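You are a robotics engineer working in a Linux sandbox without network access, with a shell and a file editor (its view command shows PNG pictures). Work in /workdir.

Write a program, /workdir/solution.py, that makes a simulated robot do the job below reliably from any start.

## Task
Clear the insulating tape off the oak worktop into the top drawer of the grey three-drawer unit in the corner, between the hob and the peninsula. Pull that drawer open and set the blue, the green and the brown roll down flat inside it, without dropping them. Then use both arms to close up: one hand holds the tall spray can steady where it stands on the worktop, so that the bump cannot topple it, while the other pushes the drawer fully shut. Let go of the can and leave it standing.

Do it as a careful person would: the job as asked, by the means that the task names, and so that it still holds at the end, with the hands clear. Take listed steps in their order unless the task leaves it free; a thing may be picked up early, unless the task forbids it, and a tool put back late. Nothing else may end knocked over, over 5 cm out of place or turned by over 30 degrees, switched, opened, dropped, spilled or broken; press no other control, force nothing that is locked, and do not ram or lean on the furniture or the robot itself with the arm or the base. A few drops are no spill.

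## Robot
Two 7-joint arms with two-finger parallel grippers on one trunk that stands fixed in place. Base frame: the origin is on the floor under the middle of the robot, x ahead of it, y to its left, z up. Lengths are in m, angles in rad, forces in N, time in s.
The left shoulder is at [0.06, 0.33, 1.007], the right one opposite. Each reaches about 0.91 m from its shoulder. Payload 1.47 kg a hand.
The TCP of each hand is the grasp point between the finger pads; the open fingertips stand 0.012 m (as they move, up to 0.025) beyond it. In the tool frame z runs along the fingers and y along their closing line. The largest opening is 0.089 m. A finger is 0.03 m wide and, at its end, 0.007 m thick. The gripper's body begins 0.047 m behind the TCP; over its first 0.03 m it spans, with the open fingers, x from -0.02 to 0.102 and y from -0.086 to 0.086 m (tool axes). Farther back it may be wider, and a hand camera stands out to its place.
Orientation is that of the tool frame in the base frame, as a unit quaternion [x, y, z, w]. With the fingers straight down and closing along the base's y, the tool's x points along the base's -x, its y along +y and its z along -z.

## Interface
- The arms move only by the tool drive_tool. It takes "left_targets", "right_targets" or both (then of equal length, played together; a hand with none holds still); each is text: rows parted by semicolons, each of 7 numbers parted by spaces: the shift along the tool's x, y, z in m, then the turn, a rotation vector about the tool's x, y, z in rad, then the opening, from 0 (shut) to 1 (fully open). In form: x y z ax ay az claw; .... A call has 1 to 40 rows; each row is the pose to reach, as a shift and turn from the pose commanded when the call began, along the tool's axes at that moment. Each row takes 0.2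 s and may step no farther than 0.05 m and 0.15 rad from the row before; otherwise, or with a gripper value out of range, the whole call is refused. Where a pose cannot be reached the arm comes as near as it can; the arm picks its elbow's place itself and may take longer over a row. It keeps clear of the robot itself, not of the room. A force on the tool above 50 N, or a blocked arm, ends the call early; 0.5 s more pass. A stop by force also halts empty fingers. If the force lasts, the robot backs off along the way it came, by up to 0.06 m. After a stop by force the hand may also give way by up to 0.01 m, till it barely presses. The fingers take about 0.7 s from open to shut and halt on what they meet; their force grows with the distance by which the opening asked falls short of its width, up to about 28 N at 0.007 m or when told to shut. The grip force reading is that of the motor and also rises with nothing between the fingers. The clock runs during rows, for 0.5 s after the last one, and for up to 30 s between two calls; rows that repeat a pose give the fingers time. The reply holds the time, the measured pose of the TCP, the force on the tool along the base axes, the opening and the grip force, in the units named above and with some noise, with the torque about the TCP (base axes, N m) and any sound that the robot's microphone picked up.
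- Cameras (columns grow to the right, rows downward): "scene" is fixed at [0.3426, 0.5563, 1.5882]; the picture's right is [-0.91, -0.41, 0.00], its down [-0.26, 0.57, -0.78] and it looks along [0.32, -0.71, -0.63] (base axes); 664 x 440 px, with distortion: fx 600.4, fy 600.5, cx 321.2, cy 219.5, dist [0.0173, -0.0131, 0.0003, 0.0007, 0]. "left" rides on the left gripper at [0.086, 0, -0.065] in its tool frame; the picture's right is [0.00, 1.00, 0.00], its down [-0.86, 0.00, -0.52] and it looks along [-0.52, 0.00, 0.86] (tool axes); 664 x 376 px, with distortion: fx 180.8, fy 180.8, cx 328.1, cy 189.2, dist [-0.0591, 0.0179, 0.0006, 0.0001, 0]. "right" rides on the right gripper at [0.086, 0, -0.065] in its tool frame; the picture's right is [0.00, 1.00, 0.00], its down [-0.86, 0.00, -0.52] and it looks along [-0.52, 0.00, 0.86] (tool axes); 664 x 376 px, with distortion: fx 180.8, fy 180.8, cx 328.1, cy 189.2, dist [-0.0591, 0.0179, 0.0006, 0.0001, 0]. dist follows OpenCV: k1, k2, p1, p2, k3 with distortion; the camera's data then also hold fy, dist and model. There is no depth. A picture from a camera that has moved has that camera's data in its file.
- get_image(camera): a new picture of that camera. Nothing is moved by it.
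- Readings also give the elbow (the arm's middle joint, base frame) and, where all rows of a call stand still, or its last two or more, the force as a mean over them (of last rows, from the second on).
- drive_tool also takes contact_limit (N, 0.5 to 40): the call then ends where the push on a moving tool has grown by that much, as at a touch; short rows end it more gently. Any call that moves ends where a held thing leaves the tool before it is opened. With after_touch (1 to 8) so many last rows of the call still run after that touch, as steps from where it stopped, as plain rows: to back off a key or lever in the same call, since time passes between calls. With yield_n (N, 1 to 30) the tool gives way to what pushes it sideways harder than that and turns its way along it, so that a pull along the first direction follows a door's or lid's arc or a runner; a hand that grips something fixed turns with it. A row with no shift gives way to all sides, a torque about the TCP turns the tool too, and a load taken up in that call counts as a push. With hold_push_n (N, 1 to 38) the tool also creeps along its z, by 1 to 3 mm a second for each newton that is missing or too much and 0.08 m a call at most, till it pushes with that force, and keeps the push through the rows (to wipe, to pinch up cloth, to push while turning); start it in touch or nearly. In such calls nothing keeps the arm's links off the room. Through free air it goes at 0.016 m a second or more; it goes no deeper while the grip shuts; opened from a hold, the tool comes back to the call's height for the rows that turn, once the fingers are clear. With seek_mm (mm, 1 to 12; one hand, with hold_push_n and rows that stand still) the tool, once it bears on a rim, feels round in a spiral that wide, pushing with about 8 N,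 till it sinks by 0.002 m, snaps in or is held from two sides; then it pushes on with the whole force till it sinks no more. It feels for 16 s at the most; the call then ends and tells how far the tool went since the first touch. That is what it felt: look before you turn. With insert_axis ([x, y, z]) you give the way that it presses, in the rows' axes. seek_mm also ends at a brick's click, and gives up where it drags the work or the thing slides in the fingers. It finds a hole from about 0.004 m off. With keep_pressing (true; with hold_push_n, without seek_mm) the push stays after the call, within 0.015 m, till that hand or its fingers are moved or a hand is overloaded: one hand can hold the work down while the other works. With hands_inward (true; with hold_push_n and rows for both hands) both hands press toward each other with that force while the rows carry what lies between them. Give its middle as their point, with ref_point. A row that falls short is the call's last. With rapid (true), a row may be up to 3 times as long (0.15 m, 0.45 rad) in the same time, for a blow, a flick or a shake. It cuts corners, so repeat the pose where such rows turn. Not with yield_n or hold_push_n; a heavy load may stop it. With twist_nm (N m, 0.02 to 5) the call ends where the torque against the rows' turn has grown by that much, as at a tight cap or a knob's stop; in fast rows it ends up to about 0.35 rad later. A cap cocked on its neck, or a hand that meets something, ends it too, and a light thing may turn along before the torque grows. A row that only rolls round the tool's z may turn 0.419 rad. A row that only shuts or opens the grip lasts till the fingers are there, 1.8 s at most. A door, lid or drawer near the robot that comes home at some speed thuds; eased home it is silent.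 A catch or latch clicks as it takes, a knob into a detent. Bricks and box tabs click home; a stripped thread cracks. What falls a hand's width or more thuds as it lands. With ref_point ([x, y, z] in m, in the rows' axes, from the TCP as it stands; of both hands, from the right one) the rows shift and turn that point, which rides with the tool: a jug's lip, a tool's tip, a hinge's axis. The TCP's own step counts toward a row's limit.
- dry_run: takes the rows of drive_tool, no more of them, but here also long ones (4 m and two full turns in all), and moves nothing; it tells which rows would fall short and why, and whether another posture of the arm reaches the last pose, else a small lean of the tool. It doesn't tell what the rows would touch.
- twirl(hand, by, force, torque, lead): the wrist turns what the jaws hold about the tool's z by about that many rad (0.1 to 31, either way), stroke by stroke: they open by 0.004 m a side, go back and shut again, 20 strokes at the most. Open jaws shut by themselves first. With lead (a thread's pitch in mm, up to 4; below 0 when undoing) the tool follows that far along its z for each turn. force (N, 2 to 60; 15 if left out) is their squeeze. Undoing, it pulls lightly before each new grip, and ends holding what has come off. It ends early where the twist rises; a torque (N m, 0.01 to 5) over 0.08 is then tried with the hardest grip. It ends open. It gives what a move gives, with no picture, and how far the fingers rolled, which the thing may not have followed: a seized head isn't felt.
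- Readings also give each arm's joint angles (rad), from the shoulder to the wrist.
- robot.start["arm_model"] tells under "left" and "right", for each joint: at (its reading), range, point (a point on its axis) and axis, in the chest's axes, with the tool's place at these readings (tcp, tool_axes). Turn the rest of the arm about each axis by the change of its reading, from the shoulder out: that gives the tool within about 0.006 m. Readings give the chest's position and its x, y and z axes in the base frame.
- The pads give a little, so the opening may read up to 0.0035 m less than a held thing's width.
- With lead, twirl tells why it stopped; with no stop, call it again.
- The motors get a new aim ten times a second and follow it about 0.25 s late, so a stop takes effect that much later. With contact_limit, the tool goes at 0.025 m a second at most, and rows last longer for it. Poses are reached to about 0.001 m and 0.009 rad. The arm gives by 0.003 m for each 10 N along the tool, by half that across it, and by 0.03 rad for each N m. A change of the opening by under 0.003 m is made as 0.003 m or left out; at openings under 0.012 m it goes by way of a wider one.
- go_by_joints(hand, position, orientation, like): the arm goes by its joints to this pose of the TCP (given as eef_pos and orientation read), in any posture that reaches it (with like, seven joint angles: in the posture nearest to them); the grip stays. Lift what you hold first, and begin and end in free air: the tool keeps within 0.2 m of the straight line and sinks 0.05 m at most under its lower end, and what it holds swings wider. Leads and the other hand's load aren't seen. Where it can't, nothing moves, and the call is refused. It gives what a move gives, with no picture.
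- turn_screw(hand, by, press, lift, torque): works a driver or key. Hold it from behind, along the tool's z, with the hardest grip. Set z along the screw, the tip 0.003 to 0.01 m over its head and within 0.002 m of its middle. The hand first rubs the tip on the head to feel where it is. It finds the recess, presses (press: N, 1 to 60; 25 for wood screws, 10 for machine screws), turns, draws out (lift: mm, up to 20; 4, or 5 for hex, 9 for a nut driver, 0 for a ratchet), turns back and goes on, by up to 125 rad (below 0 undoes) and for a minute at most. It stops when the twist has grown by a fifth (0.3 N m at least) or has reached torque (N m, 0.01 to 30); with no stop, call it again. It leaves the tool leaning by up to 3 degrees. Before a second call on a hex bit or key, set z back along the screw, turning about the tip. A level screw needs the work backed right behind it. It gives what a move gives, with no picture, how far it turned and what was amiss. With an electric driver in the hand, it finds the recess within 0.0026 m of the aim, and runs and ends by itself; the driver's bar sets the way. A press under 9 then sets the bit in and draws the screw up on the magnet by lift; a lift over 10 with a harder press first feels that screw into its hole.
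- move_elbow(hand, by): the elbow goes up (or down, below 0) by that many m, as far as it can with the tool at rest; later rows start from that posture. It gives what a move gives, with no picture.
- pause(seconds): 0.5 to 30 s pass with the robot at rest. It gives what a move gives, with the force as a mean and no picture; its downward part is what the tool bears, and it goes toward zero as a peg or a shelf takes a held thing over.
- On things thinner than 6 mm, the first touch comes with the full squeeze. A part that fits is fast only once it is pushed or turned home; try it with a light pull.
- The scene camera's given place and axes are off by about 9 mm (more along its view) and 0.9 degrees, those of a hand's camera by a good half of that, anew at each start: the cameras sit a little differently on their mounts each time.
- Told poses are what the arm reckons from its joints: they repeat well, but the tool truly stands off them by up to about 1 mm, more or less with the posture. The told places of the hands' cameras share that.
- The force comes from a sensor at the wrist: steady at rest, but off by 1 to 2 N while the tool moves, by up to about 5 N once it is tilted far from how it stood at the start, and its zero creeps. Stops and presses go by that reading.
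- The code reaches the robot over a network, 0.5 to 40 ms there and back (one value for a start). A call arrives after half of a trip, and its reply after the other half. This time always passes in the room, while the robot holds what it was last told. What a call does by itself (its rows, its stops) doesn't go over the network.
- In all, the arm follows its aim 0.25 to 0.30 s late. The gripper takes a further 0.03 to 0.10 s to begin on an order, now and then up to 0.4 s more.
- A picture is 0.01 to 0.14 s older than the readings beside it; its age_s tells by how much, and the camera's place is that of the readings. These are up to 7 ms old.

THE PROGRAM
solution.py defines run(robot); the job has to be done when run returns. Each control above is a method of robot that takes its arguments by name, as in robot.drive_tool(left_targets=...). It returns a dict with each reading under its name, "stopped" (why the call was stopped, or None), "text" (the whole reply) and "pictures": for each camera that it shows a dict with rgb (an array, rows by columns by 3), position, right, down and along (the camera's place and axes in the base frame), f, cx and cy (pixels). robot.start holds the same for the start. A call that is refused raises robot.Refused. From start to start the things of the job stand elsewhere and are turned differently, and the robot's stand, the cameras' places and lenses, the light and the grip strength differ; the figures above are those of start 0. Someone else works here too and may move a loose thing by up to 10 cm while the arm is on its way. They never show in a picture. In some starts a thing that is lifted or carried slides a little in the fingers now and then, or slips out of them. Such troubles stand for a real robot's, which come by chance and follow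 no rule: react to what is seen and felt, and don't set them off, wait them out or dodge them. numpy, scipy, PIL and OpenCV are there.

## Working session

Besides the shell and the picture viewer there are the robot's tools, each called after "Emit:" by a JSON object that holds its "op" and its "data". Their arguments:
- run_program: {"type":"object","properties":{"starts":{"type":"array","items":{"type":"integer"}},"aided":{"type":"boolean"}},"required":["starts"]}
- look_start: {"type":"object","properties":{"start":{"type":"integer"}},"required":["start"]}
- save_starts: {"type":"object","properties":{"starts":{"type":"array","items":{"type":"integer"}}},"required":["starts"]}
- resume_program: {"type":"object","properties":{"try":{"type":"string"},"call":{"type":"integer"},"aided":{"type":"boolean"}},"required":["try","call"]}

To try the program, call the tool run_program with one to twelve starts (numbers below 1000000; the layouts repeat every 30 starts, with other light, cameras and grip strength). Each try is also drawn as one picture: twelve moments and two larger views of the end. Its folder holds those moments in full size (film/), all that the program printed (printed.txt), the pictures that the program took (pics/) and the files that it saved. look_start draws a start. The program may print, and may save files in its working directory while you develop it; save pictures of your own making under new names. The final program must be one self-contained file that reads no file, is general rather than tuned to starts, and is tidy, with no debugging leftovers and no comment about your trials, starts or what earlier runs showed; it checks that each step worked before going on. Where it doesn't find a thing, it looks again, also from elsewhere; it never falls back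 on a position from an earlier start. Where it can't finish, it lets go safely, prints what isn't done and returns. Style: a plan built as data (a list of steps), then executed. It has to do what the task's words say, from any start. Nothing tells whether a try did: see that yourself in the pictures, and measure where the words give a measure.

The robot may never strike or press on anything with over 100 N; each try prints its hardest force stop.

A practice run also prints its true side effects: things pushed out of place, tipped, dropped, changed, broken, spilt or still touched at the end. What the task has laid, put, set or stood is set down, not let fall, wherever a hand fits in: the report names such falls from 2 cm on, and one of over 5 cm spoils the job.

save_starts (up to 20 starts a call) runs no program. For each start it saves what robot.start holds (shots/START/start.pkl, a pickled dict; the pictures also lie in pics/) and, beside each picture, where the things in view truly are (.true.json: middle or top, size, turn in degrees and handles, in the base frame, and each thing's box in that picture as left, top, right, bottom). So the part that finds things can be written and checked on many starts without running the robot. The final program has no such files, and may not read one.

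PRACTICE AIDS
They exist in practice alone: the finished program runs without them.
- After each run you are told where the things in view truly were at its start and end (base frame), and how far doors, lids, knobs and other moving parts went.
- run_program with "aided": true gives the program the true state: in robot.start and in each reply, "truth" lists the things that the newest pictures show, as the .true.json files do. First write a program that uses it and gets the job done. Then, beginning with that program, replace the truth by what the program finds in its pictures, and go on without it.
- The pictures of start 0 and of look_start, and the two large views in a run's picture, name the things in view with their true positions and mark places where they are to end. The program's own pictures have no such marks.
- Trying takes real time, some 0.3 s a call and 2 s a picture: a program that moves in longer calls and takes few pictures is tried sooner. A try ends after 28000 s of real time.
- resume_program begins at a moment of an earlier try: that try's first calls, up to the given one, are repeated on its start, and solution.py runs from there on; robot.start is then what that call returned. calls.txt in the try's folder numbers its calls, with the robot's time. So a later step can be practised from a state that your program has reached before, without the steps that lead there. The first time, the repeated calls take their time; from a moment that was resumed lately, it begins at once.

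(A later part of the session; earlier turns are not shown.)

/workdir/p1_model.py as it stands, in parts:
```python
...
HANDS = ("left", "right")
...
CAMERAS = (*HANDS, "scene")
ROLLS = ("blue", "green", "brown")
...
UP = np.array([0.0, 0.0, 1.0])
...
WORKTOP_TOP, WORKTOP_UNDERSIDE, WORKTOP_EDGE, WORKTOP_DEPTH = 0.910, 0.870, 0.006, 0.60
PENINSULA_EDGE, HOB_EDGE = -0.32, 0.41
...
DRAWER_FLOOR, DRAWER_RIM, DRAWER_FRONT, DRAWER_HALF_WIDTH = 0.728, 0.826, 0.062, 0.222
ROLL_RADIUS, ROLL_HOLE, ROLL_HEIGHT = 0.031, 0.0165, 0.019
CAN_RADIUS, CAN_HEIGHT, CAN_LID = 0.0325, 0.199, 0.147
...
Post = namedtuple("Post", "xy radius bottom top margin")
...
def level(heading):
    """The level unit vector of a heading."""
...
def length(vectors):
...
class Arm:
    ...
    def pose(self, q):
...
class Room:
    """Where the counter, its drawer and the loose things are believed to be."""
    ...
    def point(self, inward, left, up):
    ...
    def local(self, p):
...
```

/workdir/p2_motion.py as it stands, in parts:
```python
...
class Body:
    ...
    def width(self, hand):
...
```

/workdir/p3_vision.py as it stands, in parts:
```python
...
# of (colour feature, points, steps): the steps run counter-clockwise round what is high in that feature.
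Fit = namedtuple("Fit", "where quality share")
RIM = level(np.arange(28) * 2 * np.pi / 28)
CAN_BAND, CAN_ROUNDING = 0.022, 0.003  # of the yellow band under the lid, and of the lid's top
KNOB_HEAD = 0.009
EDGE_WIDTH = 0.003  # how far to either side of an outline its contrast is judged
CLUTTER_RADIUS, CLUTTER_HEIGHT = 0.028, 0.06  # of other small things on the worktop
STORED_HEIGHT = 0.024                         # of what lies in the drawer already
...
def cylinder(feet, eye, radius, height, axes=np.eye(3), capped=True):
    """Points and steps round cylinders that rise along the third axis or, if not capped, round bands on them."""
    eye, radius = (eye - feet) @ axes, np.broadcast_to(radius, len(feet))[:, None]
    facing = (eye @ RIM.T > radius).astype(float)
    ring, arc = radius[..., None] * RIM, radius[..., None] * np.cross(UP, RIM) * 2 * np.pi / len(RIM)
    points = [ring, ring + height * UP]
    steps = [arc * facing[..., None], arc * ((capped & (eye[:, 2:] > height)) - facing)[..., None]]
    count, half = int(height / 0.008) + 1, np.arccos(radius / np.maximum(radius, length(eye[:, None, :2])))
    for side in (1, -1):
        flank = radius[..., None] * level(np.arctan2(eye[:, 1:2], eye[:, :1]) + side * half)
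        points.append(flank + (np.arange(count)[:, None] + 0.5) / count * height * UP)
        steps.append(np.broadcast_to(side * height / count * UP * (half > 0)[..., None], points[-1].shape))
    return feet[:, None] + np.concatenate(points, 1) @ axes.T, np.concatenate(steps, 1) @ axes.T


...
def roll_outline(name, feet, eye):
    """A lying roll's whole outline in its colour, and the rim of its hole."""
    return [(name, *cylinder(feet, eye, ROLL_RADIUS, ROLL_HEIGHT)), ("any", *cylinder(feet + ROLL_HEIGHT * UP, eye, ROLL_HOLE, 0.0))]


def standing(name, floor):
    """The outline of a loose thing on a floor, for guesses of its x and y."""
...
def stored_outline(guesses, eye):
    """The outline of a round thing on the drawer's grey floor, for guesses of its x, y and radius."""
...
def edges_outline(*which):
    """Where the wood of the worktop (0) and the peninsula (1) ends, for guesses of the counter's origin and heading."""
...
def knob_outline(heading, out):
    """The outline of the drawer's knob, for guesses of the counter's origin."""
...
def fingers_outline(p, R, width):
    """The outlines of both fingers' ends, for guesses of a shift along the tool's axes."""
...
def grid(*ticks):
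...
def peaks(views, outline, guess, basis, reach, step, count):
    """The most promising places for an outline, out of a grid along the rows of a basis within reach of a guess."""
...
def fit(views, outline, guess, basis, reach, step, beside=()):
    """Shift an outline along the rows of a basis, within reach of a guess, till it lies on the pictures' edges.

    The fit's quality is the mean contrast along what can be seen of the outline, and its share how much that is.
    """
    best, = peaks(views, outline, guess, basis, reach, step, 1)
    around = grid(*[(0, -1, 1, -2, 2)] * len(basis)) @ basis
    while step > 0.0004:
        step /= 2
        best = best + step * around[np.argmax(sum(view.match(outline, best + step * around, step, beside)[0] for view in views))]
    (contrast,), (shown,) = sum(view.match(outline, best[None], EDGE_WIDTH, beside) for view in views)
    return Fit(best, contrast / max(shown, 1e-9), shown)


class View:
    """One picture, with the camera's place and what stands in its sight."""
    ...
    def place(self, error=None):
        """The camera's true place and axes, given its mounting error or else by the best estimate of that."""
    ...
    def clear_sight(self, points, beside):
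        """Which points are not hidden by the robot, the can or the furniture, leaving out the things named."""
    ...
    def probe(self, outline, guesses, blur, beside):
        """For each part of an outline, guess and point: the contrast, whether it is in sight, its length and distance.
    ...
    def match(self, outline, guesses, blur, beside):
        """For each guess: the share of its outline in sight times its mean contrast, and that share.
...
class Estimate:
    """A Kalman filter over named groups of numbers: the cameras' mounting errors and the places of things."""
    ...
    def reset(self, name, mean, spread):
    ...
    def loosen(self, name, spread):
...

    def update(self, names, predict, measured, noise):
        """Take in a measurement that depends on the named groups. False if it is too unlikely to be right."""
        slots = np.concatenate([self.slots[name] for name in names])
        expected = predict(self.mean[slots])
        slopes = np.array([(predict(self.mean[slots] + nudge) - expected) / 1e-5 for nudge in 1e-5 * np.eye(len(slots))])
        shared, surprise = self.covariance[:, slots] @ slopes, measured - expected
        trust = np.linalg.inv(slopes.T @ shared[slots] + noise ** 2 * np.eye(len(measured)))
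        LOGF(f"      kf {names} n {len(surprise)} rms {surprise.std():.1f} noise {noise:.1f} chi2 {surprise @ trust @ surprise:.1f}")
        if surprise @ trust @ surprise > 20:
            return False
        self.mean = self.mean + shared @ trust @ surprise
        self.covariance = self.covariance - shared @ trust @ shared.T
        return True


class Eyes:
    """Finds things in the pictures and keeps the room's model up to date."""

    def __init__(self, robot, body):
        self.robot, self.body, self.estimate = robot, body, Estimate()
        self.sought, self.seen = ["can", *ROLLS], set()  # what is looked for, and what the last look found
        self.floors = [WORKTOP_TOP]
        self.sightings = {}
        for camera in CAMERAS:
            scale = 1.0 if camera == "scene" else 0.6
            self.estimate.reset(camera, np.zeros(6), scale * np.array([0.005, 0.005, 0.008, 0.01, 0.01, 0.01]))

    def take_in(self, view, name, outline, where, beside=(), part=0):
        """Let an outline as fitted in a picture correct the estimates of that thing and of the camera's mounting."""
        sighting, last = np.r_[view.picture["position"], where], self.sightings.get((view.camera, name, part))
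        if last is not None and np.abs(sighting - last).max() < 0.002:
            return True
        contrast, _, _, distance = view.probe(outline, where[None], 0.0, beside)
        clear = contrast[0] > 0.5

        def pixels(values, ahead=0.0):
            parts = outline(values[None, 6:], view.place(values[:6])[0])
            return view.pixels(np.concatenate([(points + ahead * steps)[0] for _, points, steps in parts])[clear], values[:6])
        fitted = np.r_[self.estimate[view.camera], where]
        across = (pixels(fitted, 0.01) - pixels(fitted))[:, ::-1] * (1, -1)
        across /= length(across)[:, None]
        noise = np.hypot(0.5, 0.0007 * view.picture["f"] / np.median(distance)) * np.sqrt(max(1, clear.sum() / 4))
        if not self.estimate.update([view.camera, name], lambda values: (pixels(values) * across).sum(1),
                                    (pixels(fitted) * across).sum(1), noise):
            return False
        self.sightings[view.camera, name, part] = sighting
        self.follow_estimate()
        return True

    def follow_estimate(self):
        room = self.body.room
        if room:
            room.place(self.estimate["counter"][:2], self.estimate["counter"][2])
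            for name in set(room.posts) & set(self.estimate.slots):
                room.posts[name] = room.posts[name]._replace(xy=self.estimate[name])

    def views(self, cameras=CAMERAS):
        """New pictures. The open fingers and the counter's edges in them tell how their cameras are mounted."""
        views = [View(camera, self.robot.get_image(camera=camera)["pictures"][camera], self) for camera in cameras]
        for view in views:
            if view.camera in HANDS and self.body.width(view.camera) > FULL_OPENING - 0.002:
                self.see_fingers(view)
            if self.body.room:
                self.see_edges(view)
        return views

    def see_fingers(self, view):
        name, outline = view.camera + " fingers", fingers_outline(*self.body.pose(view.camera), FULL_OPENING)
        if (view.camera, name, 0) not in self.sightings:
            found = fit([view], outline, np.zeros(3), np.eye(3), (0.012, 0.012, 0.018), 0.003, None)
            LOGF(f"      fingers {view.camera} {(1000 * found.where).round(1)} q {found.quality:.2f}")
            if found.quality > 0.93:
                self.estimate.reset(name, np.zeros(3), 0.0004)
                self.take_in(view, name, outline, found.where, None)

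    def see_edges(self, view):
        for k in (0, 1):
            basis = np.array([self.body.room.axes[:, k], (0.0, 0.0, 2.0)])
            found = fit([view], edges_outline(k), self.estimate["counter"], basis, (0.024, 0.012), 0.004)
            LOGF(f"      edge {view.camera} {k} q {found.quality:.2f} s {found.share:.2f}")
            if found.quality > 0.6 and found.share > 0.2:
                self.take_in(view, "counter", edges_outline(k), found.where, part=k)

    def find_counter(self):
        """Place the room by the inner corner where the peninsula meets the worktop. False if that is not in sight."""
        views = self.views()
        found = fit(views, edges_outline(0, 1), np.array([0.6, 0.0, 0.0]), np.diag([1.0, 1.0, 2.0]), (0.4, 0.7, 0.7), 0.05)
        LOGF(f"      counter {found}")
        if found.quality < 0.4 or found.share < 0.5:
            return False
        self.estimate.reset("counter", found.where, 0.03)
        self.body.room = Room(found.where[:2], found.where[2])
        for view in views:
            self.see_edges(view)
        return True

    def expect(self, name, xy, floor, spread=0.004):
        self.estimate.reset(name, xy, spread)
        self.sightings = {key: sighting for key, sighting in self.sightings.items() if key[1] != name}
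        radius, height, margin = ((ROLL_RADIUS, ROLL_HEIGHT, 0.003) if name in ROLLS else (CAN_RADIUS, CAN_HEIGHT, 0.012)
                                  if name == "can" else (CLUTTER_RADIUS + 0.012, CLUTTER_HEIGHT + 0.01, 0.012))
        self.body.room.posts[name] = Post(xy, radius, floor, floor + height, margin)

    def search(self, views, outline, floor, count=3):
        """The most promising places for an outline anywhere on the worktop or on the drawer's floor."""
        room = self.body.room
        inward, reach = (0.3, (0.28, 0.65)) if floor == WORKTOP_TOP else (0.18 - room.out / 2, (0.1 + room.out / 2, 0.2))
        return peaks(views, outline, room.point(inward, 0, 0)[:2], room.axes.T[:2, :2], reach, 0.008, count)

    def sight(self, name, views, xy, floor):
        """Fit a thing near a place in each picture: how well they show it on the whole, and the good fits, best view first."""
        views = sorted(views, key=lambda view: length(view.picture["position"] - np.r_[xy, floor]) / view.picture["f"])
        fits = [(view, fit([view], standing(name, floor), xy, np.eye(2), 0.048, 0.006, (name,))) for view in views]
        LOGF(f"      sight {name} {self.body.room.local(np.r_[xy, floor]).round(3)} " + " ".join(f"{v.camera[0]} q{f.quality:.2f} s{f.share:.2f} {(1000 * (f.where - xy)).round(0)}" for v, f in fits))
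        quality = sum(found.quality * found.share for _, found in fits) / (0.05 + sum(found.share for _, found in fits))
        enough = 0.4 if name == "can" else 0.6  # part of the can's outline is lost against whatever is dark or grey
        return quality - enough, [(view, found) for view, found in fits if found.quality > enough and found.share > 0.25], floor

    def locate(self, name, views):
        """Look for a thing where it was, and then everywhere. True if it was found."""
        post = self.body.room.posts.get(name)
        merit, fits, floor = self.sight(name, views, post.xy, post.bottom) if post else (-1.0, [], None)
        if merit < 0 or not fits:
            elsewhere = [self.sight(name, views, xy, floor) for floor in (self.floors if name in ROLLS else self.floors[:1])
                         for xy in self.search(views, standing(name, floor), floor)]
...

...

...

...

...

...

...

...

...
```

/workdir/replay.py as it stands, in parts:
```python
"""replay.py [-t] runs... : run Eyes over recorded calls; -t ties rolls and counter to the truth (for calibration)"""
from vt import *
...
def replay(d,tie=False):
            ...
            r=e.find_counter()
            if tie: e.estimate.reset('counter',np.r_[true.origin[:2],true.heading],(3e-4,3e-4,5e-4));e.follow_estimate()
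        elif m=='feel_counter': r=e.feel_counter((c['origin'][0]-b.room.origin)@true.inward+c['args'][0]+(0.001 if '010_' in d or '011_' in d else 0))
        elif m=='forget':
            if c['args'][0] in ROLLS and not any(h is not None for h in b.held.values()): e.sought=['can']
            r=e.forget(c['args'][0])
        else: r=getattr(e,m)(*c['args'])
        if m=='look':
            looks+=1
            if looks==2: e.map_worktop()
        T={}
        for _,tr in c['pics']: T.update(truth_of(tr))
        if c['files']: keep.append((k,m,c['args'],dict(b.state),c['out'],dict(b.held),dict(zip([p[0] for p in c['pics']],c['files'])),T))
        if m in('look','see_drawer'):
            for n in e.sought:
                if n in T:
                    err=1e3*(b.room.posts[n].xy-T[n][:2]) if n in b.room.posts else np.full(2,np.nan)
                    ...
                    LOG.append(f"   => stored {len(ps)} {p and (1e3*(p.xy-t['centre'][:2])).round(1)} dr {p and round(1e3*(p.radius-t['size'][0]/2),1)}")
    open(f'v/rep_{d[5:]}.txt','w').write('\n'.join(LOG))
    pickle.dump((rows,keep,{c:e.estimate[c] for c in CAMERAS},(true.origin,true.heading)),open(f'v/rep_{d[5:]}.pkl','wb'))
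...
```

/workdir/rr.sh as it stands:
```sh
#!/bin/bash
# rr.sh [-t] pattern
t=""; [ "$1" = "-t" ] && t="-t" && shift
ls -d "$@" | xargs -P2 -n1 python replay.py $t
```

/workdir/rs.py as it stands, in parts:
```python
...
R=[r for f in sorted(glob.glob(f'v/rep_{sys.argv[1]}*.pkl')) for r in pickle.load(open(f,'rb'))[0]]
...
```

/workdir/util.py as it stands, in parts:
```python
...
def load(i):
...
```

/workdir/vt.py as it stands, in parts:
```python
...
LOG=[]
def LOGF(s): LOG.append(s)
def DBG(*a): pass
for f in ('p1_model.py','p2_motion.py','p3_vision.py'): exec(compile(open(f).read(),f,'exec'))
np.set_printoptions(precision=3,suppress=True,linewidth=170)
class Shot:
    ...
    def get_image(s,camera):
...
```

View /workdir/v/a.png

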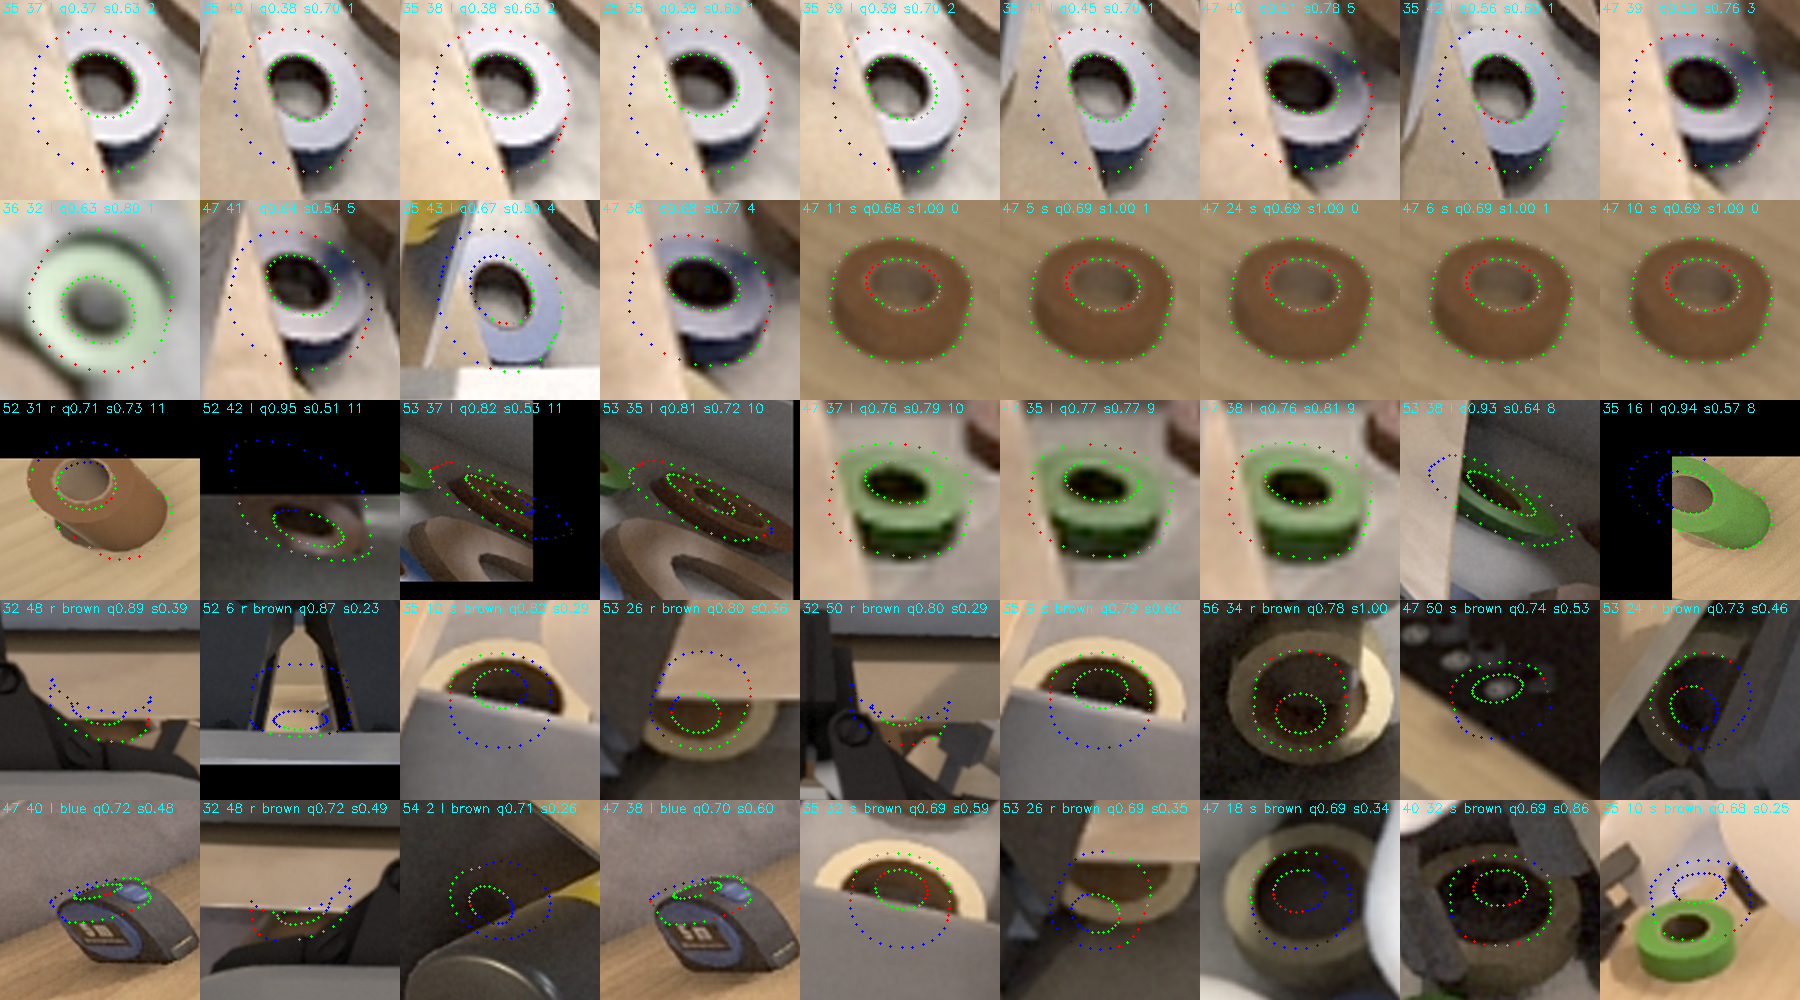

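```bash
cd /workdir && python - <<'E'
s=open('p3_vision.py').read()
def rep(a,b):
    global s
    assert s.count(a)==1,(s.count(a),a); s=s.replace(a,b)
rep('''    """A lying roll's whole outline in its colour, and the rim of its hole."""
    return [(name, *cylinder(feet, eye, ROLL_RADIUS, ROLL_HEIGHT)), ("any", *cylinder(feet + ROLL_HEIGHT * UP, eye, ROLL_HOLE, 0.0))]
''','''    """A lying roll's whole outline in its colour, and the rim of its hole unless seen at too low a slant."""
    top = feet + ROLL_HEIGHT * UP
    above = (eye - top)[:, 2] > 0.35 * length(eye - top)
    return [(name, *cylinder(feet, eye, ROLL_RADIUS, ROLL_HEIGHT)),
            ("any", top[:, None] + ROLL_HOLE * RIM, ROLL_HOLE * RIM_STEPS * above[:, None, None])]
''')
rep("RIM = level(np.arange(28) * 2 * np.pi / 28)\n","RIM = level(np.arange(28) * 2 * np.pi / 28)\nRIM_STEPS = np.cross(UP, RIM) * 2 * np.pi / len(RIM)\n")
rep("radius[..., None] * np.cross(UP, RIM) * 2 * np.pi / len(RIM)","radius[..., None] * RIM_STEPS")
s=s[:s.index("class Eyes:")]+'''class Eyes:
    """Finds things in the pictures and keeps the room's model up to date."""

    def __init__(self, robot, body):
        self.robot, self.body, self.estimate = robot, body, Estimate()
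        self.sought, self.seen = ["can", *ROLLS], set()  # what is looked for, and what the last look found
        self.floors = [WORKTOP_TOP]
        self.sightings = {}
        for camera in CAMERAS:
            scale = 1.0 if camera == "scene" else 0.6
            self.estimate.reset(camera, np.zeros(6), scale * np.array([0.006, 0.006, 0.012, 0.011, 0.011, 0.011]))
        for hand in HANDS:
            self.estimate.reset(hand + " fingers", np.zeros(3), 0.0007)

    def take_in(self, view, name, found, part=0):
        """Let an outline as fitted in a picture correct the estimates of that thing and of the camera's mounting."""
        fitted = np.r_[self.estimate[view.camera], found.where]
        sighting, last = np.r_[view.picture["position"], found.where], self.sightings.get((view.camera, name, part))
        if last is not None and np.abs(sighting - last).max() < 0.002:
            return True
        _, shown, _, distance = (np.concatenate(column, 1)[0] for column in
                                 zip(*view.probe(found.outline, found.where[None], EDGE_WIDTH, found.beside)))

        def pixels(values, ahead=0.0):
            parts = found.outline(values[None, 6:], view.place(values[:6])[0])
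            return view.pixels(np.concatenate([(points + ahead * steps)[0] for _, points, steps in parts])[shown], values[:6])

        def offsets(values):
            return ((pixels(values) - pixels(fitted)) * across).sum(1)
        across = (pixels(fitted, 0.01) - pixels(fitted))[:, ::-1] * (1, -1)
        across /= 1e-12 + length(across)[:, None]
        # Only what the fit was free to adjust has been measured.
        modes = np.linalg.qr(np.array([offsets(fitted + 1e-4 * np.r_[np.zeros(6), row]) for row in found.basis]).T)[0]
        noise = np.hypot(0.6, 0.0006 * view.picture["f"] / np.median(distance)) * np.sqrt(len(across)) / found.share
        if not self.estimate.update([view.camera, name], lambda values: offsets(values) @ modes, noise):
            return False
        self.sightings[view.camera, name, part] = sighting
        self.follow_estimate()
        return True

    def follow_estimate(self):
        room = self.body.room
        if room:
            room.place(self.estimate["counter"][:2], self.estimate["counter"][3])
            for name in set(room.posts) & set(self.estimate.slots):
                room.posts[name] = room.posts[name]._replace(xy=self.estimate[name])

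    def views(self, cameras=CAMERAS):
        """New pictures. The open fingers and the counter's edges in them tell how their cameras are mounted."""
        views = [View(camera, self.robot.get_image(camera=camera)["pictures"][camera], self) for camera in cameras]
        for view in views:
            if view.camera in HANDS and self.body.width(view.camera) > 0.074:
                self.see_fingers(view)
            if self.body.room:
                self.see_edges(view)
        return views

    def see_fingers(self, view):
        outline = fingers_outline(*self.body.pose(view.camera), self.body.width(view.camera))
        found = fit([view], outline, np.zeros(3), np.eye(3), (0.012, 0.012, 0.018), 0.003, None)
        LOGF(f"      fingers {view.camera} w {self.body.width(view.camera):.3f} {(1000 * found.where).round(1)} q {found.quality:.2f}")
        if found.quality > 0.95:
            self.take_in(view, view.camera + " fingers", found)

    def see_edges(self, view):
        for k in (0, 1):
            basis = np.array([np.r_[self.body.room.axes[:, k], 0.0], (0.0, 0.0, 0.0, 2.0)])
            found = fit([view], edges_outline(k), self.estimate["counter"], basis, (0.024, 0.012), 0.004)
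            LOGF(f"      edge {view.camera} {k} q {found.quality:.2f} s {found.share:.2f} {(1000 * (found.where - self.estimate['counter']) @ basis.T / (1, 2)).round(1)}")
            if found.quality > 0.6 and found.share > 0.2:
                self.take_in(view, "counter", found, k)

    def find_counter(self):
        """Place the room by the inner corner where the peninsula meets the worktop. False if that is not in sight."""
        views, basis = self.views(), np.diag([1.0, 1.0, 0.0, 2.0])[[0, 1, 3]]
        found = fit(views, edges_outline(0, 1), np.array([0.6, 0.0, 0.0, 0.0]), basis, (0.4, 0.7, 0.7), 0.05)
        LOGF(f"      counter {found[:3]}")
        if found.quality < 0.4 or found.share < 0.5:
            return False
        self.estimate.reset("counter", found.where, (0.03, 0.03, 0.0007, 0.03))
        self.body.room = Room(found.where[:2], found.where[3])
        for view in views:
            self.see_edges(view)
        return True

    def expect(self, name, xy, floor, spread=0.004):
        self.estimate.reset(name, xy, spread)
        self.sightings = {key: sighting for key, sighting in self.sightings.items() if key[1] != name}
        radius, height, margin = (ROLL_RADIUS, ROLL_HEIGHT, 0.003) if name in ROLLS else (CAN_RADIUS, CAN_HEIGHT, 0.012)
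        self.body.room.posts[name] = Post(xy, radius, floor, floor + height, margin)

    def forget(self, name):
        self.body.room.posts.pop(name, None)

    def forget_drawer(self):
        """Stop following what is in the drawer, before that is pushed shut."""
        room, self.sought = self.body.room, ["can"]
        room.posts = {name: post for name, post in room.posts.items() if post.bottom == WORKTOP_TOP}

    def search(self, views, outline, floor, count=3):
        """The most promising places for an outline anywhere on the worktop or on the drawer's floor."""
        room = self.body.room
        inward, reach = (0.3, (0.28, 0.65)) if floor == WORKTOP_TOP else (0.18 - room.out / 2, (0.1 + room.out / 2, 0.2))
        return peaks(views, outline, room.point(inward, 0, 0)[:2], room.axes.T[:2, :2], reach, 0.008, count)

    def sight(self, name, views, xy, floor):
        """Fit a thing near a place in each picture that shows that place: the views with their fits, sharpest first."""
        outline = standing(name, floor)
        views = [view for view in views if view.match(outline, xy[None], EDGE_WIDTH, (name,))[1] > 0.25]
        fits = [(view, fit([view], outline, xy, np.eye(2), 0.042, 0.006, (name,))) for view in views]
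        LOGF(f"      sight {name} {self.body.room.local(np.r_[xy, floor]).round(3)} " + " ".join(f"{v.camera[0]} q{f.quality:.2f} s{f.share:.2f} {(1000 * (f.where - xy)).round(0)}" for v, f in fits))
        return sorted(fits, key=lambda pair: -pair[1].share * pair[0].picture["f"] / length(pair[0].place()[0] - np.r_[xy, floor]))

    def vacant(self, name, xy, floor):
        """Whether a thing could be at a place: on bare wood or drawer floor, and not within something else."""
        inward, left, _ = self.body.room.local(np.r_[xy, floor])
        return not (floor == WORKTOP_TOP and name in ROLLS and left > HOB_EDGE and inward > 0.05) and all(
            length(post.xy - xy) > post.radius - 0.01 for other, post in self.body.room.posts.items()
            if other != name and other not in self.sought and post.bottom == floor)

    def locate(self, name, views):
        """Look for a thing where it was and, if that place is empty, everywhere. True if it was found."""
        post, enough = self.body.room.posts.get(name), 0.6 if name in ROLLS else 0.5

        def good(fits):
            return [(view, found) for view, found in fits if found.quality > enough and found.share > 0.3]

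        def merit(fits):
            return sum(found.share * (found.quality - enough) for _, found in fits)
        fits = self.sight(name, views, post.xy, post.bottom) if post else []
        if post and not fits:
            return False
        if not good(fits) or merit(fits) < -0.15:
            floors = self.floors if name in ROLLS else self.floors[:1]
            elsewhere = [(self.sight(name, views, xy, floor), floor) for floor in floors
                         for xy in self.search(views, standing(name, floor), floor)]
            elsewhere = [(fits, floor) for fits, floor in elsewhere
                         if good(fits) and merit(fits) > 0.1 and self.vacant(name, good(fits)[0][1].where, floor)]
            if not elsewhere:
                return False
            fits, floor = max(elsewhere, key=lambda entry: merit(entry[0]))
            self.expect(name, good(fits)[0][1].where, floor, 0.02)
        self.estimate.loosen(name, 0.0005)
        for number, (view, found) in enumerate(good(fits)):
            if not self.take_in(view, name, found) and number == 0:
                self.expect(name, found.where, self.body.room.posts[name].bottom, 0.02)
                self.take_in(view, name, found)
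        return True

    def look(self, cameras=CAMERAS, names=None):
        views = self.views(cameras)
        self.seen = {name for name in names or self.sought if self.locate(name, views)}
        return views

    def map_worktop(self):
        """Note what else stands on the worktop, so as to keep clear of it."""
        views, posts, outline = self.look(), self.body.room.posts, standing("clutter", WORKTOP_TOP)
        for xy in self.search(views, outline, WORKTOP_TOP, 8):
            contrast, shown = sum(view.match(outline, xy[None], 0.012, ()) for view in views)[:, 0]
            LOGF(f"      clutter {self.body.room.local(np.r_[xy, 0])[:2].round(3)} q {contrast / max(shown, 1e-9):.2f} s {shown:.2f}")
            if shown > 0.6 and contrast > 0.6 * shown and all(length(post.xy - xy) > 0.06 for post in posts.values()):
                posts["clutter", len(posts)] = Post(xy, CLUTTER_RADIUS + 0.012, WORKTOP_TOP, WORKTOP_TOP + CLUTTER_HEIGHT + 0.01, 0.012)

    def see_knob(self, hand):
        """Place the counter by its knob, seen from close by. False if the knob is not there."""
        view, = self.views((hand,))
        room = self.body.room
        basis = np.c_[room.axes.T[1:], np.zeros(2)]
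        found = fit([view], knob_outline(room.heading, room.out), self.estimate["counter"], basis, (0.045, 0.015), 0.003, ("knob",))
        LOGF(f"      knob {(1000 * (found.where - self.estimate['counter']) @ basis.T).round(1)} q {found.quality:.2f} s {found.share:.2f}")
        if found.quality < 0.6 or found.share < 0.4:
            return False
        if not self.take_in(view, "counter", found):
            self.estimate.loosen("counter", (0.01, 0.01, 0.0, 0.0))
            self.take_in(view, "counter", found)
        return True

    def feel_counter(self, deeper):
        """Take in that a touch found the counter so much farther in."""
        room = self.body.room
        self.estimate.loosen("counter", np.array([1, 1, 0, 0]) * abs(deeper) / 4)
        self.estimate.update(["counter"], lambda values: (values[None, :3] - room.origin) @ room.inward - deeper, 0.0005)
        self.follow_estimate()

    def see_drawer(self):
        """Check by its knob how far the drawer stands out; what was felt holds unless the pictures differ clearly."""
        views, room = self.look(), self.body.room
        felt, best = (fit(views, knob_outline(room.heading, 0.0), room.point(-out, 0, 0), room.inward[None], reach, 0.004, ("knob",))
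                      for out, reach in ((room.out, 0.008), (0.2, 0.21)))
        LOGF(f"      drawer felt {room.out:.4f} " + " ".join(f"| {-room.local(f.where)[0]:.4f} q {f.quality:.2f} s {f.share:.2f}" for f in (felt, best)))
        if best.quality > max(0.6, felt.quality + 0.25) and best.share > 0.5:
            room.out = max(0.0, -room.local(best.where)[0])

    def map_drawer(self, hand):
        """Note what lies in the drawer already. False if too little of its floor is in the hand camera's sight."""
        view, = self.views((hand,))
        room, fits = self.body.room, []
        floor = room.point(*grid(np.linspace(0.1 - room.out, 0.0, 8), np.linspace(-0.19, 0.19, 12)).T, DRAWER_FLOOR + STORED_HEIGHT)
        pixels = view.pixels(floor)
        in_sight = view.clear_sight(floor, ()) & ((pixels > 0) & (pixels < view.features["warm"].shape[::-1])).all(1)
        LOGF(f"      floor in sight {in_sight.mean():.2f}")
        for radius in (0.035, 0.047, 0.059, 0.071):
            for xy in self.search([view], lambda xy, eye: stored_outline(np.c_[xy, np.full(len(xy), radius)], eye), DRAWER_FLOOR, 5):
                fits.append(fit([view], stored_outline, np.r_[xy, radius], np.eye(3), 0.006, 0.006))
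        for found in sorted(fits, key=lambda found: -found.quality * found.share):
            xy, radius = found.where[:2], found.where[2]
            if all(length(post.xy - xy) > post.radius + radius - 0.01 for post in room.posts.values() if post.bottom == DRAWER_FLOOR):
                if found.quality > 0.35: LOGF(f"      stored {room.local(np.r_[xy, 0])[:2].round(4)} r {radius:.4f} q {found.quality:.2f} s {found.share:.2f}")
                if found.quality > 0.55 and found.share > 0.35 and radius > 0.025:
                    room.posts["stored", len(room.posts)] = Post(xy, radius, DRAWER_FLOOR, DRAWER_FLOOR + STORED_HEIGHT + 0.003, 0.003)
        self.floors = [WORKTOP_TOP, DRAWER_FLOOR]
        return in_sight.mean() > 0.8

    def see_held(self, hand, name):
        """Whether a held roll has slid in the fingers; if so, the model of the hand's load follows it."""
        view, = self.views((hand,))
        (p, R), (middle, axes) = self.body.pose(hand), self.body.held[hand]
        feet = p + R @ middle - ROLL_HEIGHT / 2 * UP
        found = fit([view], lambda feet, eye: roll_outline(name, feet, eye), feet, np.array([np.cross(R[:, 1], UP), UP]), 0.015, 0.003)
        slide = found.where - feet
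        LOGF(f"      held {name} {1000 * slide @ np.cross(R[:, 1], UP):.1f} {1000 * slide[2]:.1f} q {found.quality:.2f} s {found.share:.2f}")
        if found.quality < 0.6 or (length(slide[:2]) < 0.005 and abs(slide[2]) < 0.008):
            return False
        self.body.held[hand] = (middle + slide @ R, axes)
        return True
'''
rep('Fit = namedtuple("Fit", "where quality share")','Fit = namedtuple("Fit", "where quality share outline basis beside")')
rep("return Fit(best, contrast / max(shown, 1e-9), shown)","return Fit(best, contrast / max(shown, 1e-9), shown, outline, basis, beside)")
a=s.index("    def update(self, names");b=s.index("class Eyes:")
s=s[:a]+'''    def update(self, names, misfit, noise):
        """Take in that a function of the named groups was measured as zero. False if that is too unlikely."""
        slots = np.concatenate([self.slots[name] for name in names])
        surprise = misfit(self.mean[slots])
        slopes = np.array([(misfit(self.mean[slots] + nudge) - surprise) / 1e-5 for nudge in 1e-5 * np.eye(len(slots))])
        shared = self.covariance[:, slots] @ slopes
        trust = np.linalg.inv(slopes.T @ shared[slots] + noise ** 2 * np.eye(len(surprise)))
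        LOGF(f"      kf {names} {(surprise / noise).round(1)} chi2 {surprise @ trust @ surprise:.1f}")
        if surprise @ trust @ surprise > 16:
            return False
        self.mean = self.mean - shared @ trust @ surprise
        self.covariance = self.covariance - shared @ trust @ shared.T
        return True


'''+s[b:]
open('p3_vision.py','w').write(s)
s=open('replay.py').read()
rep("np.r_[true.origin[:2],true.heading],(3e-4,3e-4,5e-4)","np.r_[true.origin,true.heading],(3e-4,3e-4,3e-4,5e-4)")
rep("""            if c['args'][0] in ROLLS and not any(h is not None for h in b.held.values()): e.sought=['can']
""","""            if c['args'][0] in ROLLS and not any(h is not None for h in b.held.values()): e.forget_drawer()
""")
rep("        else: r=getattr(e,m)(*c['args'])\n        if m=='look':\n            looks+=1\n            if looks==2: e.map_worktop()\n",
"        elif m=='look' and old and len(c['files'])==1: r=e.look(c['args'][0],['can'])\n        elif m=='look' and old and looks==1: r=e.map_worktop()\n        else: r=getattr(e,m)(*c['args'])\n        looks+=m=='look'\n")
rep("    looks=0\n","    looks=0;old=d[5:8]<'012'\n")
rep("            for n in e.sought:\n","            for n in e.sought if len(c['files'])==3 else ['can']:\n")
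rep("if m in('look','see_drawer'):","if m in('look','see_drawer','map_worktop'):")
rep("    open(f'v/rep_","""    if os.path.exists(f'v/cam_{d[5:]}.pkl'):
        for cam,x in pickle.load(open(f'v/cam_{d[5:]}.pkl','rb')).items(): LOG.append(f"   => cam {cam} {(1e3*(e.estimate[cam]-x)).round(1)}")
    open(f'v/rep_""")
open('replay.py','w').write(s)
E
time ./rr.sh runs/010_*; python rs.py 010 -u | cut -c1-420
```

```text
can far 175 unseen 8 err 50/90/99/max [2.3 3.7 6.  6.1] [('start40', 2, 'can', 6), ('start52', 6, 'can', 6), ('start52', 7, 'can', 6), ('start52', 5, 'can', 6)]
    unseen [('32', 25, 'can'), ('32', 26, 'can'), ('36', 25, 'can'), ('36', 26, 'can'), ('40', 1, 'can'), ('54', 17, 'can'), ('54', 18, 'can'), ('54', 25, 'can')]
can near 120 unseen 20 err 50/90/99/max [ 2.1  3.7 13.9 14. ] [('start52', 48, 'can', 14), ('start52', 49, 'can', 14), ('start52', 56, 'can', 13), ('start52', 2, 'can', 6)]
    unseen [('32', 41, 'can'), ('35', 43, 'can'), ('36', 9, 'can'), ('36', 10, 'can'), ('36', 17, 'can'), ('36', 18, 'can'), ('36', 41, 'can'), ('36', 42, 'can'), ('36', 49, 'can'), ('40', 10, 'can'), ('40', 42, 'can'), ('46', 41, 'can'), ('46', 42, 'can'), ('47', 42, 'can')]
top far 291 unseen 1 err 50/90/99/max [1.9 3.3 7.4 8.7] [('start54', 1, 'green', 9), ('start54', 1, 'brown', 8), ('start54', 1, 'blue', 8), ('start40', 1, 'blue', 7)]
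    unseen [('35', 19, 'brown')]
top near 72 unseen 2 err 50/90/99/max [1.1 2.  2.5 2.5] [('start36', 10, 'green', 2), ('start35', 18, 'green', 2), ('start54', 9, 'blue', 2), ('start36', 9, 'blue', 2)]
    unseen [('47', 11, 'green'), ('52', 26, 'brown')]
drawer 240 unseen 7 err 50/90/99/max [1.4 2.1 2.6 3.4] [('start53', 35, 'green', 3), ('start53', 32, 'brown', 3), ('start53', 25, 'green', 3), ('start53', 26, 'green', 3)]
    unseen [('32', 25, 'green'), ('32', 26, 'green'), ('32', 34, 'green'), ('46', 25, 'green'), ('46', 26, 'green'), ('46', 34, 'green'), ('54', 34, 'brown')]
real	1m29.659s
user	2m32.383s
sys	0m18.075s
```

```bash
cd /workdir && g() { echo "--- $1"; grep -hE "^ +$1" v/rep_010_start*.txt | sed -E "s/^ *//; s/$2//" | paste -sd'|' | sed 's/  */ /g' | fold -w 220; }; g "=> counter" "=> counter |_counter"; g "knob " knob; g "drawer " drawer; g "=> stored" "=> stored"; g "held" held; g "=> cam" "=> cam"; echo; grep -h "stored \[" v/rep_010_start*.txt | awk '{print $(NF-2)"/"$NF}' | sort | paste -sd' '; grep -H "chi2" v/rep_010_start*.txt | awk '$NF>16' | cut -c11-120; grep -h chi2 v/rep_010*.txt | awk '{s+=$NF;n++} END{print s/n,n}'
```

```text
--- => counter
find_counter [ 3.3 17.2] -0.06|see_knob [3.7 2.2] -0.15|feel_counter [-0.1 1.9] -0.38|map_drawer [0.3 2. ] -0.45|find_counter [3. 6.8] -0.29|see_knob [3.5 1.6] -0.19|feel_counter [0.4 1.3] -0.38|map_drawer [0.5 2.5] -0.5
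6|find_counter [0.7 9.4] -0.22|see_knob [2.2 2. ] -0.08|feel_counter [-0.4 1.7] -0.33|map_drawer [-0.5 1.6] -0.36|find_counter [ 3.9 -0.6] -0.15|see_knob [ 3.9 -0. ] -0.26|feel_counter [ 0.2 -0.2] -0.44|map_drawer [ 0.2 
-0.4] -0.38|find_counter [0.2 1.8] -0.49|see_knob [3.5 1.2] -0.18|feel_counter [-0.2 0.8] -0.47|map_drawer [-0.2 0.9] -0.49|find_counter [-1.4 8.6] -0.39|see_knob [3.1 0.9] -0.23|feel_counter [0.1 0.6] -0.44|map_drawer [
0.2 0.4] -0.31|find_counter [2.6 6.9] 0.21|see_knob [2.2 2. ] -0.04|feel_counter [-0. 1.9] -0.21|map_drawer [-0. 1.6] -0.01|find_counter [3.8 9.4] -0.30|see_knob [0.5 0.8] -0.19|feel_counter [-0.2 0.8] -0.24|map_drawer [
-0.5 0.2] -0.16|find_counter [-3.5 8.4] -0.44|see_knob [1.4 1.2] -0.35|feel_counter [-0.4 0.9] -0.54|map_drawer [-0.3 0.8] -0.53|find_counter [4.4 1.6] -0.37|see_knob [3. 0.1] -0.33|feel_counter [-0.4 -0.1] -0.48|map_dra
wer [-0.5 -0.5] -0.44
--- knob 
 [-3.4 -2.2] q 0.99 s 1.00| [-4.1 -0.7] q 0.92 s 1.00| [ 1.5 -1.1] q 0.99 s 1.00| [ 0.4 -1.5] q 0.99 s 1.00| [-1.1 -2.2] q 0.98 s 1.00| [-7.9 -1.9] q 0.99 s 1.00| [-0.4 -1.1] q 0.99 s 1.00| [-0.4 -2.6] q 0.93 s 1.00| [-3
. -1.1] q 0.99 s 1.00| [ 1.1 -2.2] q 0.99 s 1.00
--- drawer 
 felt 0.2691 | 0.2701 q 0.79 s 2.59 | 0.2700 q 0.79 s 2.59| felt 0.0000 | 0.0017 q 0.84 s 2.00 | 0.0017 q 0.84 s 2.00| felt 0.2602 | 0.2600 q 0.87 s 2.58 | 0.2598 q 0.86 s 2.58| felt 0.2987 | 0.2959 q 0.81 s 1.08 | 0.296
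0 q 0.81 s 1.08| felt 0.0000 | -0.0000 q 0.86 s 1.00 | -0.0000 q 0.86 s 1.00| felt 0.2692 | 0.2744 q 0.63 s 2.72 | 0.2745 q 0.63 s 2.72| felt 0.0000 | 0.0015 q 0.96 s 2.00 | 0.0015 q 0.96 s 2.00| felt 0.1811 | 0.1804 q 0
.94 s 2.29 | 0.1805 q 0.95 s 2.29| felt 0.2982 | 0.2940 q 0.74 s 2.56 | 0.2940 q 0.74 s 2.56| felt 0.0000 | -0.0015 q 0.90 s 2.00 | -0.0015 q 0.90 s 2.00| felt 0.2991 | 0.2979 q 0.68 s 2.59 | 0.2978 q 0.68 s 2.59| felt 0
.0000 | 0.0015 q 0.81 s 2.00 | 0.0015 q 0.81 s 2.00| felt 0.1664 | 0.1652 q 0.91 s 2.23 | 0.1650 q 0.91 s 2.23| felt 0.2992 | 0.2914 q 0.66 s 1.54 | 0.2915 q 0.66 s 1.54| felt 0.0000 | -0.0010 q 0.94 s 1.00 | -0.0010 q 0
.94 s 1.00| felt 0.1824 | 0.1819 q 0.81 s 2.27 | 0.1820 q 0.81 s 2.27| felt 0.2985 | 0.2948 q 0.63 s 2.56 | 0.2947 q 0.63 s 2.56| felt 0.0000 | 0.0028 q 0.88 s 1.00 | 0.0028 q 0.88 s 1.00| felt 0.2093 | 0.2113 q 0.81 s 2
.57 | 0.2115 q 0.82 s 2.57| felt 0.2985 | 0.3048 q 0.49 s 1.58 | 0.1787 q 0.42 s 2.57| felt 0.0000 | 0.0037 q 0.99 s 1.00 | 0.0037 q 0.99 s 1.00| felt 0.2997 | 0.2997 q 0.49 s 2.62 | 0.2995 q 0.49 s 2.62| felt 0.0000 | 0
.0028 q 0.92 s 2.00 | 0.0028 q 0.92 s 2.00| felt 0.1234 | 0.1237 q 0.92 s 2.43 | 0.1238 q 0.93 s 2.42| felt 0.2995 | 0.2945 q 0.58 s 2.54 | 0.2947 q 0.58 s 2.54| felt 0.0000 | 0.0020 q 0.87 s 2.00 | 0.0020 q 0.87 s 2.00
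--- => stored
 2 [-1.5 3.2] dr -0.3| 2 [0.1 1.8] dr 0.9| 2 [-109.9 -105.2] dr 0.9| 3 [-0.4 1.8] dr 0.1| 3 [-1. 2.] dr 1.3| 3 [0.2 1. ] dr 0.1| 2 [-1.7 -0. ] dr 0.9| 2 [-111.4 -106. ] dr 1.6| 2 [-1.4 0. ] dr 1.6| 3 [-2.1 0.6] dr 1.3| 3
 [-1.9 0.1] dr 2.7| 3 [-1.6 -0.9] dr 0.5| 3 [-0.9 -0.8] dr 0.9| 3 [-2.6 -1.4] dr 2.8| 3 [-0.2 -0.9] dr 0.5| 3 [-1.9 1.9] dr 0.1| 3 [-1.5 1.5] dr 1.2| 3 [-1.5 1.6] dr 0.5| 3 [-1.8 -0.7] dr -0.6| 3 [-1.6 -1.2] dr 0.5| 3 [ 
0.4 -1.9] dr 2.0| 3 [-1.4 -0. ] dr 0.5| 3 [-4. 3.4] dr 3.5| 3 [-1.6 -0.9] dr -0.3| 3 [-1.2 0.3] dr -0.3| 3 [-1.2 0.5] dr 0.5| 3 [-2.3 0.8] dr 0.9| 3 [-2.2 -2.7] dr 2.0| 3 [-1. -2.4] dr 0.5| 3 [-10.5 -3.6] dr -7.4
--- held
 blue 3.0 -3.7 q 0.99 s 0.78| blue 2.6 -3.8 q 0.99 s 0.84| green 2.2 -1.9 q 0.85 s 0.81| green 1.1 -1.9 q 0.96 s 0.77| brown 0.7 -5.2 q 0.84 s 0.84| brown 1.9 -4.9 q 0.81 s 0.81| blue 0.4 -4.5 q 0.99 s 0.86| blue -1.1 -2
.2 q 0.99 s 0.86| green 1.9 -5.3 q 0.96 s 0.86| green 1.5 -3.4 q 0.96 s 0.82| brown 3.0 -3.4 q 0.84 s 0.84| brown 1.5 0.0 q 0.90 s 0.84| blue 3.4 -1.5 q 0.99 s 0.85| blue 2.2 0.0 q 0.95 s 0.79| green 5.2 -6.0 q 0.87 s 0.
82| green 3.0 -2.6 q 0.86 s 0.79| brown 1.1 -0.4 q 0.89 s 0.80| brown 2.6 -1.5 q 0.94 s 0.77| blue -0.7 -1.9 q 0.99 s 0.75| blue -0.7 -2.3 q 0.96 s 0.75| green 1.5 -9.4 q 0.99 s 0.82| green 0.7 -7.9 q 0.97 s 0.79| brown 
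3.0 -7.1 q 0.89 s 0.84| brown 2.6 -3.7 q 0.84 s 0.84| blue 1.9 -4.1 q 0.95 s 0.84| blue 1.9 -3.0 q 0.89 s 0.80| green 5.6 -6.0 q 0.88 s 0.87| green 3.0 -3.4 q 0.97 s 0.81| brown 0.7 -3.4 q 0.83 s 0.81| brown 0.0 -1.9 q 0
.87 s 0.78| blue 0.4 -5.2 q 0.98 s 0.79| blue -0.4 -4.9 q 0.99 s 0.86| green 2.2 -8.2 q 0.99 s 0.82| green 2.2 -7.1 q 0.96 s 0.79| brown 1.9 -5.2 q 0.81 s 0.83| brown 0.7 -0.4 q 0.89 s 0.80| blue 0.0 -4.5 q 0.99 s 0.79| 
blue 0.4 -4.9 q 0.98 s 0.79| blue 4.1 -4.9 q 0.96 s 0.82| blue 1.9 -2.2 q 0.90 s 0.79| green 0.0 -5.2 q 0.94 s 0.75| green 0.4 -2.6 q 0.94 s 0.75| brown 3.7 -4.1 q 0.86 s 0.80| brown 3.7 -1.5 q 0.82 s 0.83| blue 0.4 -3.0
 q 0.98 s 0.82| blue 0.4 -4.1 q 1.00 s 0.86| green 8.2 -10.9 q 0.96 s 0.88| green 3.4 -6.0 q 0.95 s 0.82| brown 3.4 -3.0 q 0.89 s 0.85| brown 3.4 -4.5 q 0.92 s 0.79| blue 1.9 -3.0 q 0.93 s 0.77| blue 0.0 -1.5 q 0.93 s 0.
77| green 6.4 -9.8 q 0.96 s 0.85| green 1.9 -4.1 q 0.95 s 0.85| brown 0.0 -3.4 q 0.83 s 0.80| brown -0.7 0.0 q 0.84 s 0.80| blue 1.9 -5.6 q 0.99 s 0.82| blue 1.9 -4.5 q 0.99 s 0.79| green 6.7 -9.0 q 0.89 s 0.78| green 5.
2 -3.8 q 0.94 s 0.84| brown 3.7 -4.5 q 0.80 s 0.82| brown 4.1 -6.0 q 0.86 s 0.82
--- => cam
 left [-0.1 -0.3 1.4 -0.4 2.3 -2.2]| right [-0.8 4.2 -4.5 1.7 4.2 -3.4]| scene [-1. 1. -4.8 2. 0.6 3.6]| left [ 1.5 -1. -3.9 0.2 -4.2 3.7]| right [ 0.9 0.8 -2.2 1. 0. 3.2]| scene [ 0.9 2.3 -0.1 2.6 -0.5 -0.5]| left [-1.4
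 0.9 -1.6 1.1 1.6 1.9]| right [ 0.9 1.8 0.8 -0. 1. -0.1]| scene [-4. 3. -1.5 2.4 3.2 1.5]| left [-0.1 -1.5 -1.3 -2.8 -0. 0.6]| right [-0.2 -1.2 -0.3 -3. 0.8 2.3]| scene [-1.9 0.4 1.4 0.8 1.9 1.2]| left [ 0.5 -0.6 -0.1 -1
.8 -1.3 2.4]| right [-0.9 0.6 -3. 0.1 0.2 -0.3]| scene [-3. 0.2 0.2 0.6 2.5 5. ]| left [-0.2 0.4 -3.2 -1.4 -0.2 5.7]| right [-0.2 0.3 -1. 0.2 -0.3 0.2]| scene [ 0.3 0.1 2.3 0.3 -0.1 -0.7]| left [-0.1 0.4 -1.3 -0.3 -0.1 2
. ]| right [-0.3 2.6 -0.9 3.6 -1.8 -2.9]| scene [ 0.8 -1.7 -1.9 -1.6 0.2 0.1]| left [-0.1 0.7 -1.8 0.9 -0.1 -2.6]| right [ 0.6 1. 0.6 1.1 -2.2 0.3]| scene [-3.6 4.8 -3.8 5.2 0.9 -2.2]| left [ 1.4 -0. 0.7 -0.2 0.1 2.4]| r
ight [-0.5 -1.4 -2.3 -2.1 -2.1 3.2]| scene [ 1.2 1.7 -0.1 1.1 -1.4 4.7]| left [-0.2 3.3 -2.5 1.6 -0.7 3.4]| right [ 1.1 1.7 -1.5 4.3 -2.3 6.1]| scene [-6.6 2.3 -1.5 1.3 5.7 5.2]

0.35/0.34 0.39/0.15 0.39/0.28 0.40/0.29 0.41/0.17 0.41/0.34 0.41/0.34 0.42/0.34 0.44/1.00 0.46/0.24 0.47/0.41 0.48/0.24 0.48/0.28 0.48/0.39 0.49/0.39 0.50/0.28 0.50/1.00 0.51/0.27 0.54/1.00 0.54/1.00 0.55/0.41 0.55/1.00 0.57/0.27 0.57/1.00 0.58/0.28 0.59/0.27 0.59/0.27 0.61/0.27 0.61/0.29 0.61/1.00 0.62/0.24 0.62/1.00 0.63/1.00 0.63/1.00 0.63/1.00 0.64/1.00 0.64/1.00 0.64/1.00 0.64/1.00 0.65/0.27 0.66/0.30 0.66/1.00 0.66/1.00 0.67/1.00 0.68/1.00 0.68/1.00 0.69/0.73 0.69/1.00 0.69/1.00 0.70/1.00 0.70/1.00 0.70/1.00 0.70/1.00 0.71/1.00 0.71/1.00 0.72/1.00 0.73/1.00 0.73/1.00 0.75/1.00
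start32.txt:      kf ['right', 'counter'] [-10.8   0.2] chi2 77.3
start35.txt:      kf ['right', 'counter'] [-14.4   0.1] chi2 71.5
start35.txt:      kf ['right', 'counter'] [-7.6  0.4] chi2 40.8
start36.txt:      kf ['right', 'counter'] [-14.8  -0.3] chi2 63.4
start36.txt:      kf ['right', 'counter'] [-11.5  -0.5] chi2 75.6
start40.txt:      kf ['right', 'counter'] [-12.2   0.2] chi2 39.5
start40.txt:      kf ['right', 'counter'] [-12.7   0.7] chi2 84.5
start46.txt:      kf ['right', 'counter'] [-15.    0.5] chi2 58.6
start46.txt:      kf ['right', 'counter'] [-7.5  0.9] chi2 45.1
start47.txt:      kf ['right', 'counter'] [-13.4   1.8] chi2 33.3
start47.txt:      kf ['right', 'counter'] [-14.6   2.2] chi2 97.6
start52.txt:      kf ['right', 'counter'] [-14.9  -0.1] chi2 41.3
start52.txt:      kf ['left', 'can'] [0.5 9.8] chi2 52.9
start52.txt:      kf ['right', 'counter'] [-8.2  0.2] chi2 50.7
start52.txt:      kf ['scene', 'can'] [-3.7 -5.4] chi2 25.3
start53.txt:      kf ['right', 'counter'] [-16.7  -0.5] chi2 112.9
start53.txt:      kf ['left', 'brown'] [-7.5  0.3] chi2 23.2
start53.txt:      kf ['right', 'counter'] [-9.8 -0.6] chi2 71.2
start54.txt:      kf ['right', 'counter'] [-11.9   1.1] chi2 36.8
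start56.txt:      kf ['right', 'counter'] [-19.1   4. ] chi2 66.1
start56.txt:      kf ['right', 'can'] [-6.1  0.7] chi2 19.6
1.43053 1569
```

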